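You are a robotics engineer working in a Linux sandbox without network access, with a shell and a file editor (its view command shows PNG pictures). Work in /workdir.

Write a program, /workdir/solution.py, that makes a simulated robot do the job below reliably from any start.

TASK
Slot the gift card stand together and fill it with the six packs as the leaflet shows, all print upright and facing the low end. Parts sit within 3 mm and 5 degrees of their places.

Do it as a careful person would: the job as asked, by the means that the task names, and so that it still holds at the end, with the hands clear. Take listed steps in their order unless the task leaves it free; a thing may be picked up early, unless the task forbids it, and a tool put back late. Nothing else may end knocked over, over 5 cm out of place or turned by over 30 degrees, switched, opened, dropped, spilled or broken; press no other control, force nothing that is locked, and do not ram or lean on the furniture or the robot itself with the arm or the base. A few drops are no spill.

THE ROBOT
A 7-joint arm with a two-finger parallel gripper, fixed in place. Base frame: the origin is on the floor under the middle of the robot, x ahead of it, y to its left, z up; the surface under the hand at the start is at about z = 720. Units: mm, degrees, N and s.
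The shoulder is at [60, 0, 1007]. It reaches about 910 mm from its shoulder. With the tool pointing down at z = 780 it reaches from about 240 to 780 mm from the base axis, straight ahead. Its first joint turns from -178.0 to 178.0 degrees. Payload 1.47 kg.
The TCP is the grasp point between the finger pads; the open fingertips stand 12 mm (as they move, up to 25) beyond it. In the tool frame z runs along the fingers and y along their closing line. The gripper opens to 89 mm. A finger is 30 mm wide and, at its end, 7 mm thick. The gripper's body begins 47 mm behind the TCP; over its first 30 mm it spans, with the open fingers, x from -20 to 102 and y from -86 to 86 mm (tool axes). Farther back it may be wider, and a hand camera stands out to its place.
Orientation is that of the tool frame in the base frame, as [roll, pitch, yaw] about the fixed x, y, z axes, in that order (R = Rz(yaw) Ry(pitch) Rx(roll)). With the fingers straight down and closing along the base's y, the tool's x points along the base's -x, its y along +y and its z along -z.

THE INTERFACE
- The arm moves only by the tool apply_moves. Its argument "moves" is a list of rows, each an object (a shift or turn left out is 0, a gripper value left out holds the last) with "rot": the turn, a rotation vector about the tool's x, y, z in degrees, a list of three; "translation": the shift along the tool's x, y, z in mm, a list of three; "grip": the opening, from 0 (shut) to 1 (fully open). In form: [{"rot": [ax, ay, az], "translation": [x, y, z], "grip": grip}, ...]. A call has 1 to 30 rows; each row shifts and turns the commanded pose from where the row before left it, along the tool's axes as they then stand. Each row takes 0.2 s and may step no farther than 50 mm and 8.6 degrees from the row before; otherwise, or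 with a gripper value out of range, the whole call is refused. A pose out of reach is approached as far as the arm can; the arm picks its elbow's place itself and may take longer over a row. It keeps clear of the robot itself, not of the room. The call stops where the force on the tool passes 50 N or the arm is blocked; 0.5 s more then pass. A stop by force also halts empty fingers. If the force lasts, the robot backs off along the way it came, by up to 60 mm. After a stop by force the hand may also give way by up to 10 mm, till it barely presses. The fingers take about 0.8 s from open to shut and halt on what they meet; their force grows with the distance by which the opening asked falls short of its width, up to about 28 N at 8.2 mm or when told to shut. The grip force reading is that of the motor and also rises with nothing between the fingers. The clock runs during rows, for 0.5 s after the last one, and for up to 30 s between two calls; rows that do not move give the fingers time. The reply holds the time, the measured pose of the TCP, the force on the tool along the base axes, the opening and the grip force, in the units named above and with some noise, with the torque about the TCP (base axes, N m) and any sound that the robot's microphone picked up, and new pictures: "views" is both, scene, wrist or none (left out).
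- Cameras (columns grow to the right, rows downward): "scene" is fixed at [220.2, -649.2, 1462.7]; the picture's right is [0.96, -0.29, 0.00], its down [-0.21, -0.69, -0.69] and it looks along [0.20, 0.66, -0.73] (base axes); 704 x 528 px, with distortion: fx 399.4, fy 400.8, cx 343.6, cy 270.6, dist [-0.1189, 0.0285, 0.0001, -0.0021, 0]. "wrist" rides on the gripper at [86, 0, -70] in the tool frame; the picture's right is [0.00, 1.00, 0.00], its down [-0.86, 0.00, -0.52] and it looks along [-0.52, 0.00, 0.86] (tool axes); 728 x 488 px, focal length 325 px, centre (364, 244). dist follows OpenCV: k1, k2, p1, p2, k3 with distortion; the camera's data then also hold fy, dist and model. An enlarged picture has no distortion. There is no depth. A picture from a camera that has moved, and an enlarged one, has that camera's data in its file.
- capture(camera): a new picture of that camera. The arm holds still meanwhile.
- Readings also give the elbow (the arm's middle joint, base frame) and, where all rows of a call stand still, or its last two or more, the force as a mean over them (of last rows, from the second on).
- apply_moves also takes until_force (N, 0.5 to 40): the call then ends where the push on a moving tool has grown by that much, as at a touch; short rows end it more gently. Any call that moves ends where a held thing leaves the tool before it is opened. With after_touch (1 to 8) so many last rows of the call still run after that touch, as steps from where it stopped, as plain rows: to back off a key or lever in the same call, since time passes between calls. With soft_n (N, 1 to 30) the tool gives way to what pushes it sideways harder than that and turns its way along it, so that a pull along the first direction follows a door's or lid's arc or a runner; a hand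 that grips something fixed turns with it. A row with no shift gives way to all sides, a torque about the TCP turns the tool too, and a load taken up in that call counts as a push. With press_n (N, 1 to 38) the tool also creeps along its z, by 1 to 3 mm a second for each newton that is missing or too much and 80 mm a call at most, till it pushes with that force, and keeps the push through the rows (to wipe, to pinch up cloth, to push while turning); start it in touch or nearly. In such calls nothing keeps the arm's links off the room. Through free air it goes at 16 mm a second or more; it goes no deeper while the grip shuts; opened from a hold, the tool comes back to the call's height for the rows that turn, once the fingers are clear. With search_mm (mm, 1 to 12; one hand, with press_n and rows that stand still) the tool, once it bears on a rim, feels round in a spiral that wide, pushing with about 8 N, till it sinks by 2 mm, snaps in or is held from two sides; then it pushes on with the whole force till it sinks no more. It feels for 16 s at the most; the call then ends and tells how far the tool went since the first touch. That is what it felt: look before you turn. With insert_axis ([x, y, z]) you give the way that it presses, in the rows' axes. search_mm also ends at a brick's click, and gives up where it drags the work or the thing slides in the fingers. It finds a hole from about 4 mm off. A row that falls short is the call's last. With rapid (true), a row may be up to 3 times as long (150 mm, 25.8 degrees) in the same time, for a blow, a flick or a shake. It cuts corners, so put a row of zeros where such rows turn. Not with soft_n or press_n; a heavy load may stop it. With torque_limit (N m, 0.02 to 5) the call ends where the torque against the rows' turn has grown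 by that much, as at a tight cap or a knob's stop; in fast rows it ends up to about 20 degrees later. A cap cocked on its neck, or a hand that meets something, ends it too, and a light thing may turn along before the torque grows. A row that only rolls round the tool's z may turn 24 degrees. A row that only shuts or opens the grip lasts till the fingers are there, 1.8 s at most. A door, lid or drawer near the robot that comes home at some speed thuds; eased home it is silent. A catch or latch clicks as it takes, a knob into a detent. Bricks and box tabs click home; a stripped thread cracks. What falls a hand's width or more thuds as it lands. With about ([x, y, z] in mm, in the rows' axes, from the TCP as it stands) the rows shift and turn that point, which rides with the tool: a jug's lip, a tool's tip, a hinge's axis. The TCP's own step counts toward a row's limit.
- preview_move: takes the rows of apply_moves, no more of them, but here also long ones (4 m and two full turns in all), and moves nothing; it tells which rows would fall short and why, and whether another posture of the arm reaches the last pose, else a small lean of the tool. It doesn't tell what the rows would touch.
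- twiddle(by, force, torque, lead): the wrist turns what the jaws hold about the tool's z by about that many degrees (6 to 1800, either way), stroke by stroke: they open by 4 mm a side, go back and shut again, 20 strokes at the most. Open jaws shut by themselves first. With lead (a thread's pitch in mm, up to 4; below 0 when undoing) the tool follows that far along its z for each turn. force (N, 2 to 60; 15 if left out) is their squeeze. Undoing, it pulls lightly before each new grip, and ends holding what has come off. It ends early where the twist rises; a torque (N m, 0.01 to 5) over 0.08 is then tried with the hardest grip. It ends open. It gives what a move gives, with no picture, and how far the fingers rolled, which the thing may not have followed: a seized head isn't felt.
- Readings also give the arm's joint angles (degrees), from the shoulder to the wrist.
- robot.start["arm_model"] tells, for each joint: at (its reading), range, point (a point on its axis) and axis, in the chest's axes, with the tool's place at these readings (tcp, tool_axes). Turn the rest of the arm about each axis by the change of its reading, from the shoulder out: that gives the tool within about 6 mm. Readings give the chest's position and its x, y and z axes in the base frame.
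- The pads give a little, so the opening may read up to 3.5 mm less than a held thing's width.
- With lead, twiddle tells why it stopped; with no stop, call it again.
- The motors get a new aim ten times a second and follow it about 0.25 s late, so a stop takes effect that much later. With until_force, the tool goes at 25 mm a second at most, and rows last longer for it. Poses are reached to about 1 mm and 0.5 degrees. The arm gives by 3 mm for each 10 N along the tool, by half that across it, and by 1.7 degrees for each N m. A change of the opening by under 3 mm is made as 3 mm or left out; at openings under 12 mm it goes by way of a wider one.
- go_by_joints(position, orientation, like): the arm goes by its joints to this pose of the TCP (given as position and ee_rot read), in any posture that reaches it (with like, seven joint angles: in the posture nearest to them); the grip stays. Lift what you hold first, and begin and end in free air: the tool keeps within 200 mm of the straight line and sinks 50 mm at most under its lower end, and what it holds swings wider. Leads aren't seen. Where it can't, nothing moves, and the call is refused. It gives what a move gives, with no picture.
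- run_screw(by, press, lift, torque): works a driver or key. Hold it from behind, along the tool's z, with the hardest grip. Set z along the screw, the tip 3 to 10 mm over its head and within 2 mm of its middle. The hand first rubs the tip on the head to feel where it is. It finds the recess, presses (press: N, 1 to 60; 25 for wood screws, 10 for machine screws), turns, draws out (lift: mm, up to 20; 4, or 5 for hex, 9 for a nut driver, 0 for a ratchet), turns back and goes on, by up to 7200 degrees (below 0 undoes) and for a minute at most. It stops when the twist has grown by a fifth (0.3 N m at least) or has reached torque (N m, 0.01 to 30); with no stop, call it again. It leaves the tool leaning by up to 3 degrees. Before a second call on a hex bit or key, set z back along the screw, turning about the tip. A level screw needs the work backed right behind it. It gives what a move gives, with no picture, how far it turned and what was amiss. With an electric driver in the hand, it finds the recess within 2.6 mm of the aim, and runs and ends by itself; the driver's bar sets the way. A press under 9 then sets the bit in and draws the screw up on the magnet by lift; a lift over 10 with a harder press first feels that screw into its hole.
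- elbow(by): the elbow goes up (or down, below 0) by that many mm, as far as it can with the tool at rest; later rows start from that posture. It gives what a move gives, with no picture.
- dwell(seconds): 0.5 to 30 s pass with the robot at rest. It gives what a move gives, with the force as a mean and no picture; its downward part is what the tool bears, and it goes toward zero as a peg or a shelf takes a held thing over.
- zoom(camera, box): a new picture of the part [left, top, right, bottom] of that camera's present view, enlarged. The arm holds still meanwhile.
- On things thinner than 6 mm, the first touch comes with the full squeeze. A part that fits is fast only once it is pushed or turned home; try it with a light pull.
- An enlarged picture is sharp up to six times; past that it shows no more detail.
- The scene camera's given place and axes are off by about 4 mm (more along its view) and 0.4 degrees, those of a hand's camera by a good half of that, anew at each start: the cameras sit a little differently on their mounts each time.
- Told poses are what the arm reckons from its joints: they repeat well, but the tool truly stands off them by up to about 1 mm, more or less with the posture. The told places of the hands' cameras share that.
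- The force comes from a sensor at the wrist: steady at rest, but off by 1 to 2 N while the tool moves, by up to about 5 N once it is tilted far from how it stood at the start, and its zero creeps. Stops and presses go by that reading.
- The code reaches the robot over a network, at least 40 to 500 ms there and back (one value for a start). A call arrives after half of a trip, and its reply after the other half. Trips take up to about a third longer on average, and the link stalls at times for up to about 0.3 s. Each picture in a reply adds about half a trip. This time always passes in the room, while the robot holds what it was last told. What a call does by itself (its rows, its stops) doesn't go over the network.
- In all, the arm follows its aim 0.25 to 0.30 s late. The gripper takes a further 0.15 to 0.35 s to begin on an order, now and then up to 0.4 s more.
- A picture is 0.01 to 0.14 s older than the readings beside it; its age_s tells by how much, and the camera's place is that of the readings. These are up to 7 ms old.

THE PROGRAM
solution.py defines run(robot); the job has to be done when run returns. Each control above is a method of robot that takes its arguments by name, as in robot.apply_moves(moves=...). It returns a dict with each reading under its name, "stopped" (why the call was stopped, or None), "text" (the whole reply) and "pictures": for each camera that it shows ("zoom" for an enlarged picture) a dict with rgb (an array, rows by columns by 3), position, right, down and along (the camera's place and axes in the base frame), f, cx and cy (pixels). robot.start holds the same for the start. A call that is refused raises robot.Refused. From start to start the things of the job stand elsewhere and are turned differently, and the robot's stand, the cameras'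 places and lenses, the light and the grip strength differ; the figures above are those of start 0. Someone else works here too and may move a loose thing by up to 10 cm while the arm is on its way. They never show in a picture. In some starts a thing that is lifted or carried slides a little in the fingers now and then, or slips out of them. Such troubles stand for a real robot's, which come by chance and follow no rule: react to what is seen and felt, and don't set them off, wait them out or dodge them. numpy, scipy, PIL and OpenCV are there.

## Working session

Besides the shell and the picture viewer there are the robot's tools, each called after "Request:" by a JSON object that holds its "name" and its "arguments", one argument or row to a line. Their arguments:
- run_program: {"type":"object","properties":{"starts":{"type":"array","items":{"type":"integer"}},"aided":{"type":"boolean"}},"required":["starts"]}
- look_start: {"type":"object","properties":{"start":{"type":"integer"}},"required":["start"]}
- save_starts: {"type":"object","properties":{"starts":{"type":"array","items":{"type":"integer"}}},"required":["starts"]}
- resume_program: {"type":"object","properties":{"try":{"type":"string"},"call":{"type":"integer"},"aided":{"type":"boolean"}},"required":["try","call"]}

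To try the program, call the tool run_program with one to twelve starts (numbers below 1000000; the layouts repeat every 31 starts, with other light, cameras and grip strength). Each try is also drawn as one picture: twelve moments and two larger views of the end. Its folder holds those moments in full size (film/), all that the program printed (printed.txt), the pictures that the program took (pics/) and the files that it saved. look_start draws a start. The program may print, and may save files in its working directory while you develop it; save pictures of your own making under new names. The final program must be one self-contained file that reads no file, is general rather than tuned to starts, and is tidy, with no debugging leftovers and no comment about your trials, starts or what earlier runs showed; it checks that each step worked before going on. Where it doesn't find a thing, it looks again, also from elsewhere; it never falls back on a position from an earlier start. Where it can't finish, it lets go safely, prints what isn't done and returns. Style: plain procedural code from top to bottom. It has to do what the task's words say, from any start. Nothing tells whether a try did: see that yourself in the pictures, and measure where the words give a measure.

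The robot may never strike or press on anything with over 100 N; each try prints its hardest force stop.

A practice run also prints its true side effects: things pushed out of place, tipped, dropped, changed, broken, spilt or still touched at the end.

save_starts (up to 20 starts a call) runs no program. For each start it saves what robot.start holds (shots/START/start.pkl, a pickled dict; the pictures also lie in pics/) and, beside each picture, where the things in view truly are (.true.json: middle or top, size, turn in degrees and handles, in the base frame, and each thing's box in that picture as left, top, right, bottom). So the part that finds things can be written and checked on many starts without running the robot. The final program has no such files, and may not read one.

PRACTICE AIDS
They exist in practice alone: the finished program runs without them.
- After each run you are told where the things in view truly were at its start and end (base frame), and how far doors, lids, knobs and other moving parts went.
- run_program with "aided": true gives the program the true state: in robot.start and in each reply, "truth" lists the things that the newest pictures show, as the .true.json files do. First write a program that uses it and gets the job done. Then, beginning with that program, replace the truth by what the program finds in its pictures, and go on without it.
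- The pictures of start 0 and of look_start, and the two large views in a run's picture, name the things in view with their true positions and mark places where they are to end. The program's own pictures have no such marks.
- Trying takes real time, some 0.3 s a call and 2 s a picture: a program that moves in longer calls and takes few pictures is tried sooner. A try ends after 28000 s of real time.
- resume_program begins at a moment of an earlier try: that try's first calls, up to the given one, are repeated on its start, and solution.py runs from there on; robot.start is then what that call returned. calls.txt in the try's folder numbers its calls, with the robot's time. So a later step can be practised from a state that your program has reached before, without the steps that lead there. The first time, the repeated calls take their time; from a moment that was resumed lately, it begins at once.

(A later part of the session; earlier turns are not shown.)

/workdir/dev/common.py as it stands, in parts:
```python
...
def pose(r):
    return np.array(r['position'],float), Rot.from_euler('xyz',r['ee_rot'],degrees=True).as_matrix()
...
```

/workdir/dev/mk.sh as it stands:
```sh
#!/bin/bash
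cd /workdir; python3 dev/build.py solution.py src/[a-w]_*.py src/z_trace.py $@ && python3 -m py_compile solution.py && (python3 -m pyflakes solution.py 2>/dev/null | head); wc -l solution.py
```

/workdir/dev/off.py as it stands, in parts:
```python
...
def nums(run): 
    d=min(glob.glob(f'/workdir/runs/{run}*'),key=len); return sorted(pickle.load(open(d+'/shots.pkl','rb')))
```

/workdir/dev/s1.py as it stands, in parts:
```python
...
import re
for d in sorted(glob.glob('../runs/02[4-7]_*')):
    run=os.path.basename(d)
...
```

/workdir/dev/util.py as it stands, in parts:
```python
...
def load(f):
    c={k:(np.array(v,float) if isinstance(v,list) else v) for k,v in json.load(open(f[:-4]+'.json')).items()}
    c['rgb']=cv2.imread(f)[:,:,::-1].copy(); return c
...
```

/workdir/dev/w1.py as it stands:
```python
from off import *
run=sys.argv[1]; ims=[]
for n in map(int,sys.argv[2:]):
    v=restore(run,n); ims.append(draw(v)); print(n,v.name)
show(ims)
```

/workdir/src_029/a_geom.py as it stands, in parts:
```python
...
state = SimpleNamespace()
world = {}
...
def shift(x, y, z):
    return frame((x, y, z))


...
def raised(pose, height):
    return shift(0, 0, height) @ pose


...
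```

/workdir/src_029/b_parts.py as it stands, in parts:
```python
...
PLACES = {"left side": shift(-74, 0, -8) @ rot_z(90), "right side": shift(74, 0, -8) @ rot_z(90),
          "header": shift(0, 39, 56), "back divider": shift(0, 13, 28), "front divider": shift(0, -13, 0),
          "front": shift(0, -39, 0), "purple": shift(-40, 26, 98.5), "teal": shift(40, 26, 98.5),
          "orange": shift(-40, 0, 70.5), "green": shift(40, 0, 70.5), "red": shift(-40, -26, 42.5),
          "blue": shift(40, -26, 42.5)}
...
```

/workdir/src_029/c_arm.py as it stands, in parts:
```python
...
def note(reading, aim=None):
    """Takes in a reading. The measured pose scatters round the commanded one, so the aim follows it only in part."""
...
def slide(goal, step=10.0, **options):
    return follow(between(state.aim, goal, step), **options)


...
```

```bash
cd /workdir/dev; sed -i "s/02\[4-7\]_/02[79]_/" s1.py; python3 s1.py | cut -c1-170
```

```text
027_start52  l # 80 RIM e[ 0.3 -0.4  8.5] side[ 1.3  0.2 -2. ] base[ 0.7 -0.3] rel[0.9 0. ] tilt0 yaw-90.4 byaw-0.0 sl[-0.2  0.1  0.4]
027_start52  l # 91 RIM e[0.5 1.  7.8] side[ 0.7  0.  -1.6] base[0.  0.4] rel[1.2 0.6] tilt4 yaw-90.3 byaw-0.0 sl[-0.   3.6  0.3]
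027_start52  l #102 RIM e[0.3 0.6 8.6] side[ 0.2 -0.1 -1.4] base[-0.   0.4] rel[0.5 0.1] tilt4 yaw-90.4 byaw-0.0 sl[-1.   3.4  0.4]
027_start52  l #113 RIM e[-0.1  0.7  8.1] side[ 1.1 -0.  -1.7] base[0.1 0.3] rel[0.9 0.4] tilt5 yaw-90.3 byaw-0.0 sl[-1.2  4.5  0.4]
027_start52  l #146     e[0.  0.2 0.5] side[ 0.3  0.3 -1.5] base[0.1 0.2] rel[0.3 0.3] tilt0 yaw-90.3 byaw-0.1 sl[0.2 0.1 0.2]
027_start52  r #175     e[0.  0.2 0.3] side[ 0.6 -0.1 -1.6] base[-0.4  0.5] rel[ 1.  -0.4] tilt0 yaw-89.8 byaw0.1 sl[ 0.1 -0.  -0.2]
027_start62  l # 62     e[0.3 0.2 0.6] side[-0.6 -0.4 -0.7] base[-0.7 -0.3] rel[0.4 0.1] tilt0 yaw-90.6 byaw-0.3 sl[ 0.1 -0.2  0.2]
027_start62  r # 91     e[ 0.3 -0.4  0.6] side[-0.7  0.3 -0.3] base[-1.   0.7] rel[ 0.6 -0.8] tilt0 yaw-90.1 byaw-0.3 sl[-0.  -0.1 -0.1]
027_start62  r #123     e[ 0.3  0.1 -0.2] side[-0.9  0.3 -0.8] base[-1.2  0.7] rel[ 0.7 -0.3] tilt0 yaw-90.2 byaw-0.2 sl[-0.1 -0.   0. ]
027_start65  l # 60 RIM e[0.9 0.5 8.2] side[ 0.1  0.1 -1.6] base[0.6 0.7] rel[ 0.4 -0.1] tilt0 yaw-90.2 byaw0.0 sl[-0.  -0.2  0.3]
027_start65  r # 92 RIM e[0.2 2.4 5.6] side[ 0.3  0.1 -0.5] base[0.7 0.6] rel[-0.2  1.8] tilt0 yaw-90.0 byaw0.1 sl[0.1 0.4 0.1]
027_start65  r #103     e[ 0.1 -0.1  0.4] side[ 0.3  0.6 -1.2] base[0.6 0.5] rel[-0.2  0. ] tilt5 yaw-89.9 byaw0.1 sl[-0.   4.8 -0. ]
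027_start67  l # 62     e[-0.3  0.   0.5] side[ 0.   0.4 -1. ] base[-0.3  0.3] rel[0.1 0.1] tilt0 yaw-90.1 byaw-0.1 sl[ 0.1 -0.1 -0.1]
027_start67  r # 92 RIM e[-0.3  0.1  8.6] side[ 0.1  0.3 -1.2] base[-0.3  0.5] rel[ 0.1 -0.1] tilt0 yaw-89.7 byaw-0.1 sl[-0.3  0.  -0.4]
027_start67  r #103     e[-0.2  0.1  0.6] side[ 0.5  0.7 -1.6] base[0.1 0.6] rel[0.2 0.2] tilt4 yaw-90.2 byaw-0.1 sl[1.5 3.7 0.1]
027_start69  l # 62     e[-0.4 -0.   0.7] side[ 0.1  0.4 -1.2] base[0.5 0.7] rel[-0.8 -0.3] tilt0 yaw-89.8 byaw0.1 sl[ 0.1  0.1 -0. ]
027_start69  r # 92     e[ 0.2  0.5 -0. ] side[-0.1 -0.1 -0.9] base[0.2 0.2] rel[-0.2  0.2] tilt0 yaw-89.6 byaw0.2 sl[ 0.1  0.2 -0.2]
027_start72  l # 63     e[-0.6 -0.3  0.6] side[ 1.  -0.9 -0.7] base[ 1.  -0.9] rel[-0.6 -0.4] tilt0 yaw-89.7 byaw-0.1 sl[ 0.  -0.1 -0.4]
027_start72  r # 92 RIM e[0.5 0.9 7.9] side[ 1.6 -1.  -0.6] base[ 0.6 -0.9] rel[1.4 0.8] tilt1 yaw-90.2 byaw-0.0 sl[-0.2 -0.3  0.2]
027_start72  r #103     e[-0.1  0.4  0.4] side[ 1.2 -0.9 -0.1] base[ 0.7 -0.8] rel[0.3 0.4] tilt4 yaw-90.2 byaw-0.0 sl[-2.4  3.8  0.2]
027_start75  l # 62     e[ 0.4 -0.1 -0.1] side[-1.  -0.8 -0.2] base[-0.7 -0.3] rel[ 0.  -0.6] tilt0 yaw-90.4 byaw-0.3 sl[-0.1 -0.2  0.1]
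027_start75  r # 91     e[0.1 0.2 0.5] side[-0.2  0.  -1. ] base[-0.7  0.6] rel[ 0.6 -0.4] tilt0 yaw-90.5 byaw-0.3 sl[-0.   0.2  0.2]
027_start80  l # 82     e[0.  0.7 0.6] side[ 0.6  1.1 -0.3] base[-0.1  1.4] rel[0.7 0.4] tilt0 yaw-89.9 byaw0.2 sl[ 0.3 -0.2  0.1]
027_start80  r #111     e[-0.  -0.3  0.8] side[ 0.9  1.4 -0.9] base[0.3 1. ] rel[0.6 0.1] tilt0 yaw-89.8 byaw0.3 sl[ 0.1 -0.1  0.1]
027_start82  l # 62     e[-0.1  0.4  0.4] side[ 0.4  0.4 -0.5] base[0.1 0.8] rel[0.2 0. ] tilt0 yaw-90.2 byaw-0.2 sl[-0.2 -0.1  0.1]
027_start82  r # 91 RIM e[0.2 0.2 7. ] side[0.5 0.5 0.1] base[0.1 0.7] rel[ 0.5 -0.1] tilt0 yaw-90.3 byaw-0.1 sl[-0.1  0.2  0.2]
027_start82  r #102 RIM e[-0.2  0.5  6.3] side[ 0.7  0.4 -1.3] base[0.3 0.9] rel[0.2 0. ] tilt5 yaw-89.9 byaw-0.1 sl[ 0.4  4.7 -0.2]
027_start82  r #265     e[-0.2 -0.1  0.1] side[-0.   0.9 -0.3] base[0.3 1. ] rel[-0.5 -0.2] tilt0 yaw-89.9 byaw-0.1 sl[-0.2 -0.2 -0.2]
027_start82  r #297     e[0.3 0.3 0.9] side[ 0.4  0.  -0.2] base[0.1 0.9] rel[ 0.6 -0.6] tilt0 yaw-90.2 byaw-0.1 sl[ 0.1 -0.2  0.1]
027_start88  l # 62 RIM e[-0.1  0.6  8.6] side[ 0.9 -1.8 -0.7] base[ 0.5 -1.6] rel[0.3 0.4] tilt0 yaw-89.7 byaw0.1 sl[-0.2 -0.2 -0.2]
027_start88  r # 93     e[-0.1 -0.3  0.3] side[ 0.6 -2.  -0.6] base[-0.1 -1.6] rel[ 0.6 -0.7] tilt0 yaw-90.0 byaw-0.1 sl[-0.  -0.  -0.1]
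029_start100 l # 60     e[-0.4  0.   0.6] side[-0.5  0.4  0.1] base[-0.2  1. ] rel[-0.7 -0.6] tilt0 yaw-89.2 byaw0.4 sl[ 0.   0.2 -0.3]
029_start100 r # 92     e[ 0.1 -0.1  0.4] side[-0.  -0.3  0.1] base[ 0.1 -0.2] rel[-0.1 -0.2] tilt0 yaw-89.3 byaw0.5 sl[ 0.2  0.2 -0.2]
029_start101 l # 62     e[-0.1  0.1  0.3] side[-0.2 -1.4 -1.1] base[-0.8 -0.7] rel[ 0.5 -0.6] tilt0 yaw-89.4 byaw0.5 sl[ 0.1 -0.1 -0.1]
029_start101 r # 92     e[-0.2  0.2  0.7] side[-0.6 -1.3 -1.2] base[-0.6 -2.2] rel[-0.1  1.1] tilt0 yaw-89.1 byaw0.5 sl[ 0.1 -0.2 -0.4]
029_start102 l # 81     e[-0.4  0.5  0.6] side[-1.   0.5 -1.7] base[-0.9 -0.1] rel[-0.5  1.1] tilt0 yaw-90.0 byaw0.1 sl[-0.1 -0.1  0.1]
029_start102 r #111 RIM e[0.6 0.6 8.1] side[-1.  -0.2 -1.1] base[-0.9 -0.7] rel[0.5 1.1] tilt0 yaw-89.8 byaw0.2 sl[-0.1  0.1 -0.1]
029_start102 r #296     e[-0.2  0.3  0.5] side[-1.5  0.  -1. ] base[-1.8  0.2] rel[0.1 0.1] tilt0 yaw-89.7 byaw0.2 sl[-0.2 -0.  -0.1]
029_start103 l # 63     e[0.2 0.4 0.8] side[ 2.3  0.  -0.8] base[ 1.2 -0.2] rel[1.2 0.7] tilt0 yaw-90.0 byaw-0.1 sl[ 0.  -0.2 -0.2]
029_start103 r # 93     e[-0.1  0.8  0.6] side[ 1.4 -0.5 -0.9] base[ 1.1 -0.3] rel[0.3 0.6] tilt0 yaw-90.0 byaw-0.1 sl[ 0.2 -0.1 -0.1]
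029_start104 l # 60 RIM e[-0.1  0.5  7.8] side[-0.1 -1.  -1.8] base[-0.1 -0.8] rel[-0.1  0.4] tilt0 yaw-89.9 byaw-0.1 sl[-0.1  0.2 -0.1]
029_start104 l # 71 RIM e[0.2 0.3 8.5] side[ 0.  -1.  -1.4] base[-0.  -0.8] rel[0.3 0. ] tilt5 yaw-89.8 byaw-0.0 sl[ 1.   4.8 -0.2]
029_start104 l # 82 RIM e[-0.5  0.8  9. ] side[ 0.3 -0.9 -2.3] base[ 0.  -0.8] rel[-0.2  0.7] tilt5 yaw-90.1 byaw-0.1 sl[1.8 4.7 0. ]
029_start104 r #115     e[-0.1  0.   0.5] side[-0.1 -1.2 -2. ] base[-0.1 -1.4] rel[-0.1  0.2] tilt0 yaw-90.3 byaw-0.0 sl[0.1 0.2 0.3]
029_start105 l # 62     e[0.1 0.2 0.6] side[ 1.  -1.5 -1.8] base[ 0.8 -0.9] rel[ 0.3 -0.3] tilt0 yaw-90.2 byaw0.0 sl[ 0.2 -0.5  0.2]
029_start105 r # 93 RIM e[0.9 0.2 8.4] side[ 0.7 -1.5 -2. ] base[ 0.7 -1.4] rel[0.9 0.1] tilt0 yaw-89.8 byaw0.1 sl[-0.1 -0.1 -0.1]
029_start106 l # 62     e[-0.4  0.2  0.2] side[ 1.6 -0.4  0. ] base[1.3 0.6] rel[-0.2 -0.9] tilt1 yaw-90.0 byaw0.1 sl[ 0.1 -0.2  0.1]
029_start106 r # 92     e[-0.1  0.4  0.4] side[ 2.  -0.8 -0.3] base[ 1.5 -0.1] rel[ 0.5 -0.2] tilt0 yaw-89.6 byaw0.2 sl[-0.2 -0.1 -0.2]
029_start107 l # 82     e[ 0.2 -0.   0.6] side[ 0.3  0.4 -0.3] base[0.2 1.4] rel[ 0.4 -1. ] tilt0 yaw-89.6 byaw0.3 sl[ 0.1  0.3 -0.1]
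029_start107 r #112     e[0.2 0.3 0.3] side[-0.2  0.9  0.1] base[0.3 0.6] rel[-0.3  0.5] tilt0 yaw-89.6 byaw0.4 sl[-0.4  0.1 -0. ]
029_start82  l # 81     e[0.1 0.2 0.6] side[-0.2  0.9 -0.6] base[-0.1  0.3] rel[0.  0.7] tilt0 yaw-90.5 byaw-0.5 sl[ 0.   0.  -0.1]
029_start82  r #111     e[-0.3 -0.2  0.9] side[ 0.8  0.2 -0.1] base[0.3 1.6] rel[ 0.2 -1.6] tilt0 yaw-90.7 byaw-0.5 sl[0.2 0.5 0.3]
029_start82  r #143     e[0.1 0.2 0.6] side[ 0.5  0.7 -0.7] base[0.1 1.8] rel[ 0.5 -0.9] tilt0 yaw-90.5 byaw-0.4 sl[-0.3  0.   0.1]
029_start94  l # 82 RIM e[0.  2.2 6.2] side[ 1.  -0.7 -1.1] base[0.4 0.7] rel[0.6 0.8] tilt0 yaw-89.8 byaw0.2 sl[ 0.1 -0.2 -0.1]
029_start94  l # 93     e[-0.3 -0.3  0. ] side[ 0.1 -0.1 -0.6] base[0.7 0.2] rel[-1.  -0.7] tilt7 yaw-89.4 byaw0.2 sl[ 0.   6.5 -0.5]
029_start94  r #123     e[-0.1 -0.1 -0.1] side[-0.  -0.1 -0.4] base[ 0.7 -0.2] rel[-0.8  0. ] tilt0 yaw-90.0 byaw0.2 sl[0.1 0.1 0.2]
029_start95  l # 62 RIM e[-0.2  0.8  6.6] side[-0.3 -0.1 -1.4] base[-0.4 -0.5] rel[-0.1  1.1] tilt0 yaw-90.7 byaw-0.5 sl[ 0.2 -0.   0.2]
029_start95  l # 73     e[-0.1 -0.4  0.4] side[-0.   0.6 -1. ] base[-0.5 -0.4] rel[0.3 0.6] tilt5 yaw-90.6 byaw-0.5 sl[-0.1  4.8  0.1]
029_start95  r #104     e[-0.5  0.6  0.1] side[-0.  -0.8 -1.3] base[-0.2  0.7] rel[-0.3 -0.9] tilt0 yaw-90.5 byaw-0.4 sl[-0.1  0.2  0.1]
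029_start97  l # 62     e[-0.1  0.4  0.5] side[ 1.5 -1.2 -0.9] base[1.8 0.1] rel[-0.4 -0.9] tilt0 yaw-89.6 byaw0.3 sl[-0.  -0.2 -0.1]
029_start97  r # 92 RIM e[-0.9  0.4  8.3] side[ 1.4 -0.3 -0.9] base[ 1.6 -0.7] rel[-1.1  0.8] tilt0 yaw-89.5 byaw0.4 sl[-0.2 -0.2 -0.1]
029_start97  r #103 RIM e[0.6 0.2 8.3] side[ 1.1 -0.6 -1.3] base[ 1.4 -0.6] rel[0.3 0.2] tilt4 yaw-89.6 byaw0.4 sl[ 0.3  4.1 -0. ]
029_start97  r #114 RIM e[0.2 0.4 8.4] side[ 1.8 -1.  -1.2] base[ 1.8 -0.7] rel[0.2 0.1] tilt4 yaw-89.5 byaw0.5 sl[-1.5  3.5 -0. ]
029_start97  r #125 RIM e[0.3 0.6 7.9] side[ 1.6 -1.4 -0.2] base[ 1.7 -0.8] rel[ 0.2 -0.1] tilt5 yaw-89.7 byaw0.4 sl[-1.3  5.   0.2]
029_start97  r #154     e[-0.2  0.5  0.2] side[ 1.1 -1.  -1. ] base[ 1.7 -1.4] rel[-0.7  0.8] tilt0 yaw-89.8 byaw0.4 sl[-0.2 -0.5  0.2]
```

```bash
cd /workdir/dev; python3 w1.py 029_start97 87 94 98 149; echo
```

```text
87 106_zoom.png
94 114_zoom.png
98 120_zoom.png
149 178_zoom.png
```

View /workdir/dev/a.png

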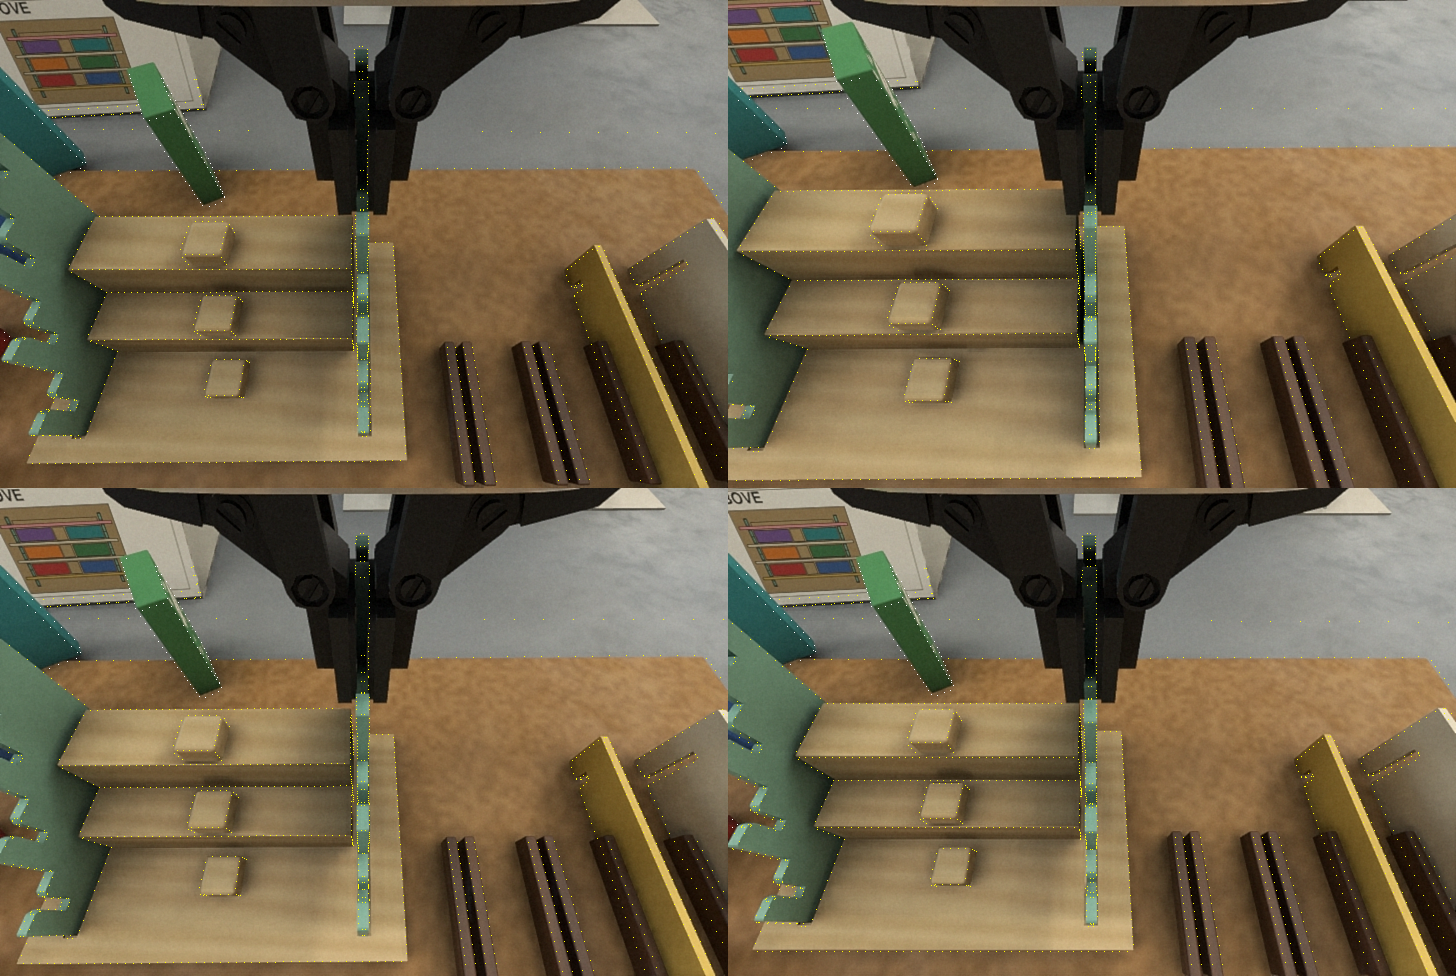

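```bash
cd /workdir; ls dev; sed -n 85,95p runs/029_start97/calls.txt | cut -c1-200; cat dev/z_force.py | head -60
```

```text
a.png
b.png
b1.py
build.py
c.png
col.py
common.py
efit.py
ev.sh
f1.py
f2.py
fake.py
fin.py
g_panels_old.py
h1.py
h10.py
h11.py
h12.py
h13.py
h14.py
h15.py
h2.py
h3.py
h4.py
h5.py
h6.py
h7.py
h8.py
h9.py
hd.py
hv.py
jh.py
k1.py
k2.py
k3.py
k4.py
leaf.py
lg.py
lg.sh
m0.png
m1.png
mk.sh
mont.py
mount10.pkl
mount5.pkl
o1.py
off.py
p0.txt
p1.py
p1.txt
plan.py
q.py
q1.py
q2.py
q3.py
q4.py
q5.py
q6.py
q7.py
q8.py
q9.py
s1.py
s2.py
solution_014.py
survey.py
survey.txt
survey2.py
sv.py
svall.sh
t1.py
t2.py
t3.py
t4.py
t5.py
tl.py
util.py
v1.py
v2.py
v3.py
v4.py
v5.py
v6.py
views.pkl
w1.py
w2.py
w3.py
z_force.py
85 152.8 s zoom
86 156.8 s apply_moves
87 157.0 s zoom
88 157.2 s zoom
89 157.5 s zoom
90 160.8 s apply_moves
91 162.3 s apply_moves
92 164.5 s apply_moves
93 169.0 s apply_moves
94 169.1 s zoom
95 169.4 s zoom
_insert = insert; _done = set(); _next = next_part
def insert(name, goal):
    if name in PANELS and name not in _done:
        _done.add(name)
        local = inv(world['base'].pose) @ goal
        come_over_stand(name, local)
        if name == 'header' and ready_to_sink(name, local):
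            rng = np.random.default_rng(int(abs(world['base'].pose[1, 3]) * 10))
            for side in rng.permutation(PANELS[:2])[:rng.integers(1, 3)]:
                d = rng.choice([-14, -7, 7, 14])
                def at(h, x): return world["base"].pose @ shift(2 * PLACES[side][0, 3] + x, 0, h) @ local @ inv(state.held.in_hand)
                trace('TEST LEAN', side, d)
                if travel(at(72, 0)):
                    slide(at(45, 0), 2.3, until_force=6); slots_meet([at(h, 0) for h in np.arange(45, 33, -1.5)])
                    slide(at(34, d), 0.7, until_force=2); slide(raised(state.aim, 40), 3)
        return False
    return _insert(name, goal)
def next_part(hopeless):
    name = _next(hopeless)
    return None if name in PACKS else name
```

```bash
cd /workdir; cat > dev/z_probe.py <<'E'
def _run(robot):
    import glob
    state.robot, state.held, state.opening = robot, None, 4
    best = None
    for run, n, m in (('029_start97', 89, 94), ('029_start104', 57, 62), ('029_start100', 57, 61), ('029_start95', 59, 64), ('029_start94', 79, 84)):
        S = pickle.load(open(f'/workdir/runs/{run}/shots.pkl', 'rb'))
        d = norm(S[n]['tool'][:3, 3] - robot.start['position'])
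        if best is None or d < best[0]: best = (d, run, S[n], S[m])
    d, run, a, b = best
    world.clear(); world.update({k: SimpleNamespace(**v) for k, v in b['world'].items()})
    name = b['held'][0]; item = state.held = world[name]; state.mount = b['mount']
    note(robot.start)
    base = world['base']; goal = base.pose @ PLACES[name]; axes = base.pose[:3, :3]
    print(run, name, d)
    def tool_at(h, x=0, y=0): return shift(*axes @ (x, y, h)) @ goal @ inv(item.in_hand)
    def probe(x, y):
        slide(tool_at(13, x, y), 3); slide(tool_at(13, x, y), 3)
        slide(tool_at(4, x, y), 1.0, until_force=2)
        e = axes.T @ (state.tool[:3, 3] - tool_at(0)[:3, 3])
        slide(raised(state.aim, 13 - e[2]), 3)
        return f"{e[2]:4.1f}({e[0]:4.1f},{e[1]:4.1f})"
    for y in (2, 1, 0, -1, -2, 3, -3):
        print('y', y, ' '.join(probe(x, y) for x in (0, 0.8, -0.8, 1.6, -1.6)))
E
bash dev/mk.sh dev/z_probe.py; cd dev; python3 - <<'E'
from off import *
for r,a,b in (('029_start97',85,96),('029_start104',53,64),('029_start100',53,64),('029_start95',55,66),('029_start94',75,86)): print(r,[k for k in nums(r) if a<=k<=b])
E
```

```text
1838 solution.py
029_start97 [85, 87, 88, 89, 94, 95, 96]
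029_start104 [53, 55, 56, 57, 62, 63, 64]
029_start100 [53, 55, 56, 57, 61, 62, 63]
029_start95 [55, 57, 58, 59, 64, 65, 66]
029_start94 [75, 77, 78, 79, 84, 85, 86]
```

Request:
{"name": "resume_program", "arguments": {
  "try": "029_start97",
  "call": 89
}}

```text
start 97: the program ran to its end; ended at 361 s after 140 calls; force stops 0; side effects: cs cheek1 is still touched; picture: runs/030_start97/film.png
truly, at the start (base frame, mm): stepped side panel middle [477.0, 258.0, 789.0], turned -45.0 degrees; stepped side panel middle [510.0, 225.0, 789.0], turned -45.0 degrees; low front panel middle [542.0, 193.0, 747.0], turned -135.0 degrees; divider panel middle [575.0, 160.0, 761.0], turned -135.0 degrees; divider panel middle [607.0, 128.0, 761.0], turned -135.0 degrees; tall header panel middle [640.0, 95.0, 805.0], turned -135.0 degrees; gift card pack middle [279.0, 485.0, 771.0], turned 13.0 degrees; gift card pack middle [361.0, 519.0, 771.0], turned -123.0 degrees; gift card pack middle [243.0, 411.0, 771.0], turned 41.0 degrees; gift card pack middle [468.0, 521.0, 771.0], turned 75.0 degrees; gift card pack middle [166.0, 467.0, 771.0], turned 105.0 degrees; gift card pack middle [377.0, 624.0, 771.0], turned 168.0 degrees
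truly, at the end (base frame, mm): stepped side panel middle [361.0, 430.0, 797.0], turned -45.0 degrees; stepped side panel middle [464.0, 325.0, 806.0], turned -45.0 degrees; low front panel middle [542.0, 193.0, 747.0], turned -135.0 degrees; divider panel middle [575.0, 160.0, 761.0], turned -135.0 degrees; divider panel middle [607.0, 128.0, 761.0], turned -135.0 degrees; tall header panel middle [640.0, 95.0, 805.0], turned -135.0 degrees; gift card pack middle [279.0, 485.0, 771.0], turned 13.0 degrees; gift card pack middle [361.0, 519.0, 771.0], turned -123.0 degrees; gift card pack middle [243.0, 412.0, 771.0], turned 41.0 degrees; gift card pack middle [468.0, 521.0, 771.0], turned 75.0 degrees; gift card pack middle [166.0, 467.0, 771.0], turned 105.0 degrees; gift card pack middle [377.0, 624.0, 771.0], turned 168.0 degrees; stepped stand base middle [414.0, 378.0, 771.0], turned -45.0 degrees; card stand kit board middle [414.0, 378.0, 732.0], turned -45.0 degrees
029_start97 right side 0.22360679774997896
y 2  7.6(-0.1, 2.2)  8.4( 1.0, 2.4)  6.7(-0.9, 1.6)  8.2( 1.7, 2.6)  8.4(-1.5, 2.3)
y 1  6.9(-0.0, 1.1)  8.3( 0.8, 1.0)  3.9(-0.7, 0.5)  8.2( 1.0, 1.3)  8.3(-1.6, 1.3)
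y 0  3.6( 0.4,-0.0)  8.2( 1.0,-0.2)  7.9(-0.9, 0.7)  8.3( 1.6,-0.1)  8.0(-1.5,-0.4)
y -1  6.4(-0.4,-0.2)  8.1( 0.8,-1.4)  5.9(-0.9, 0.5)  8.0( 1.5,-0.7)  8.2(-1.7,-0.9)
y -2  7.3(-0.3,-2.4)  8.5( 1.1,-1.7)  9.0(-0.5,-1.8)  8.7( 1.1,-2.5)  9.0(-0.8,-2.0)
y 3  9.3(-0.1, 3.2)  9.4( 0.5, 2.8)  9.4(-0.6, 2.9)  9.5( 1.4, 3.1)  9.3(-0.7, 2.9)
y -3  8.1(-0.6,-2.9)  8.4( 0.6,-3.2)  8.0(-0.6,-3.0)  8.2( 1.4,-3.3)  8.3(-1.3,-2.7)
real 259 {'apply_moves': 259}
```

Request:
{"name": "resume_program", "arguments": {
  "try": "029_start104",
  "call": 57
}}

```text
start 104: the program ran to its end; ended at 303 s after 140 calls; force stops 0; side effects: cs cheek0 is still touched; picture: runs/031_start104/film.png
truly, at the start (base frame, mm): stepped side panel middle [470.0, -205.0, 789.0], turned -90.0 degrees; stepped side panel middle [470.0, -251.0, 789.0], turned -90.0 degrees; low front panel middle [470.0, -297.0, 747.0], turned -180.0 degrees; divider panel middle [470.0, -343.0, 761.0], turned -180.0 degrees; divider panel middle [470.0, -389.0, 761.0], turned -180.0 degrees; tall header panel middle [470.0, -435.0, 805.0], turned -180.0 degrees; gift card pack middle [718.0, 114.0, 762.0], turned -129.0 degrees; gift card pack middle [698.0, -23.0, 734.0], turned -37.0 degrees; gift card pack middle [413.0, 70.0, 771.0], turned 125.0 degrees; gift card pack middle [717.0, 310.0, 762.0], turned -118.0 degrees; gift card pack middle [437.0, 349.0, 729.0], turned -138.0 degrees; gift card pack middle [540.0, 88.0, 771.0], turned -70.0 degrees; stepped stand base middle [510.0, -75.0, 771.0], turned -90.0 degrees; card stand kit board middle [510.0, -75.0, 732.0], turned -90.0 degrees
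truly, at the end (base frame, mm): stepped side panel middle [506.0, 1.0, 812.0], turned -90.0 degrees; stepped side panel middle [470.0, -251.0, 789.0], turned -90.0 degrees; low front panel middle [470.0, -297.0, 747.0], turned 180.0 degrees; divider panel middle [470.0, -343.0, 761.0], turned 180.0 degrees; divider panel middle [470.0, -389.0, 761.0], turned 180.0 degrees; tall header panel middle [470.0, -435.0, 805.0], turned 180.0 degrees; gift card pack middle [718.0, 114.0, 762.0], turned -129.0 degrees; gift card pack middle [699.0, -23.0, 734.0], turned -37.0 degrees; gift card pack middle [413.0, 70.0, 771.0], turned 125.0 degrees; gift card pack middle [717.0, 310.0, 762.0], turned -118.0 degrees; gift card pack middle [437.0, 349.0, 729.0], turned -138.0 degrees; gift card pack middle [540.0, 88.0, 771.0], turned -70.0 degrees; stepped stand base middle [510.0, -75.0, 771.0], turned -90.0 degrees; card stand kit board middle [510.0, -75.0, 732.0], turned -90.0 degrees; card stand leaflet middle [911.0, 130.0, 853.0], turned -89.0 degrees
029_start104 left side 0.17320508075691404
y 2  7.7(-0.5, 2.0)  7.6( 1.4, 1.2)  7.7(-0.6, 2.3)  7.8( 1.6, 1.8)  7.7(-1.2, 2.0)
y 1  7.8(-0.7, 1.5)  6.3( 1.3, 1.1)  7.7(-1.1, 1.0)  7.8( 1.8, 0.9)  7.8(-1.5, 1.3)
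y 0  7.7(-0.1,-0.3)  7.4( 1.3, 0.5)  7.8(-0.6,-0.5)  4.1( 1.3,-0.1)  7.6(-2.2, 0.1)
y -1  7.9( 0.1,-0.7)  6.4( 1.2,-1.0)  7.9(-0.7,-0.4)  7.8( 2.2,-1.3)  7.8(-1.8,-1.2)
y -2  7.8(-0.5,-2.2)  5.8( 1.0,-1.5)  8.1(-0.7,-1.3)  7.9( 1.9,-2.1)  8.0(-1.7,-1.9)
y 3  8.0(-0.5, 2.9)  3.8( 1.1, 3.0)  7.9(-0.1, 2.7)  6.2( 1.9, 2.9)  7.9(-1.9, 3.0)
y -3  8.1( 0.2,-3.0)  8.2( 0.8,-3.4)  8.0(-0.7,-2.6)  4.5( 1.0,-3.1)  8.0(-1.8,-3.1)
real 238 {'apply_moves': 238}
```

Request:
{"name": "resume_program", "arguments": {
  "try": "029_start100",
  "call": 57
}}

```text
start 100: the program ran to its end; ended at 318 s after 140 calls; force stops 0; side effects: cs cheek0 is still touched; picture: runs/032_start100/film.png
truly, at the start (base frame, mm): stepped side panel middle [470.0, -205.0, 789.0], turned -90.0 degrees; stepped side panel middle [470.0, -251.0, 789.0], turned -90.0 degrees; low front panel middle [470.0, -297.0, 747.0], turned -180.0 degrees; divider panel middle [470.0, -343.0, 761.0], turned -180.0 degrees; divider panel middle [470.0, -389.0, 761.0], turned -180.0 degrees; tall header panel middle [470.0, -435.0, 805.0], turned -180.0 degrees; gift card pack middle [530.0, 212.0, 771.0], turned 116.0 degrees; gift card pack middle [622.0, 83.0, 771.0], turned 98.0 degrees; gift card pack middle [418.0, 250.0, 771.0], turned -177.0 degrees; gift card pack middle [639.0, -15.0, 771.0], turned 11.0 degrees; gift card pack middle [456.0, 71.0, 771.0], turned 41.0 degrees; gift card pack middle [720.0, 211.0, 729.0], turned 59.0 degrees; stepped stand base middle [510.0, -75.0, 771.0], turned -90.0 degrees; card stand kit board middle [510.0, -75.0, 732.0], turned -90.0 degrees
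truly, at the end (base frame, mm): stepped side panel middle [506.0, 0.0, 812.0], turned -90.0 degrees; stepped side panel middle [470.0, -251.0, 789.0], turned -90.0 degrees; low front panel middle [470.0, -297.0, 747.0], turned 180.0 degrees; divider panel middle [470.0, -343.0, 761.0], turned 180.0 degrees; divider panel middle [470.0, -389.0, 761.0], turned 180.0 degrees; tall header panel middle [470.0, -435.0, 805.0], turned 180.0 degrees; gift card pack middle [530.0, 212.0, 771.0], turned 116.0 degrees; gift card pack middle [622.0, 83.0, 771.0], turned 98.0 degrees; gift card pack middle [418.0, 250.0, 771.0], turned -177.0 degrees; gift card pack middle [639.0, -15.0, 771.0], turned 11.0 degrees; gift card pack middle [456.0, 71.0, 771.0], turned 41.0 degrees; gift card pack middle [720.0, 211.0, 729.0], turned 59.0 degrees; stepped stand base middle [510.0, -75.0, 771.0], turned -90.0 degrees; card stand kit board middle [510.0, -75.0, 732.0], turned -90.0 degrees; card stand leaflet middle [874.0, 179.0, 853.0], turned -103.0 degrees
029_start100 left side 0.3316624790355057
y 2  7.7(-0.1, 2.2)  7.1( 1.0, 1.7)  8.1(-0.8, 2.5)  7.7( 1.8, 2.3)  7.8(-1.5, 2.0)
y 1  6.4(-0.1, 1.0)  7.7( 0.6, 0.5)  7.9(-0.9, 1.4)  7.5( 1.5, 0.5)  7.7(-1.8, 1.1)
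y 0  4.4(-0.1,-0.1)  7.8( 1.0, 0.2)  4.1(-0.7,-0.1)  7.7( 1.2,-0.1)  7.6(-1.5, 0.2)
y -1  6.3(-0.1,-0.3)  6.5( 0.4,-0.6)  6.5(-0.6,-1.1)  7.9( 1.8,-1.5)  7.8(-1.6,-0.8)
y -2  6.0( 0.3,-1.7)  7.7( 0.6,-1.9)  5.9(-0.5,-1.9)  7.8( 1.4,-2.0)  8.0(-0.9,-1.9)
y 3  3.9( 0.3, 2.7)  7.6( 0.8, 2.9)  7.8(-0.5, 3.2)  8.0( 1.2, 2.9)  7.7(-1.6, 3.6)
y -3  5.8(-0.3,-3.7)  5.4( 0.4,-2.6)  7.9(-1.2,-3.0)  8.3( 1.2,-3.1)  8.0(-1.4,-3.1)
real 246 {'apply_moves': 246}
```

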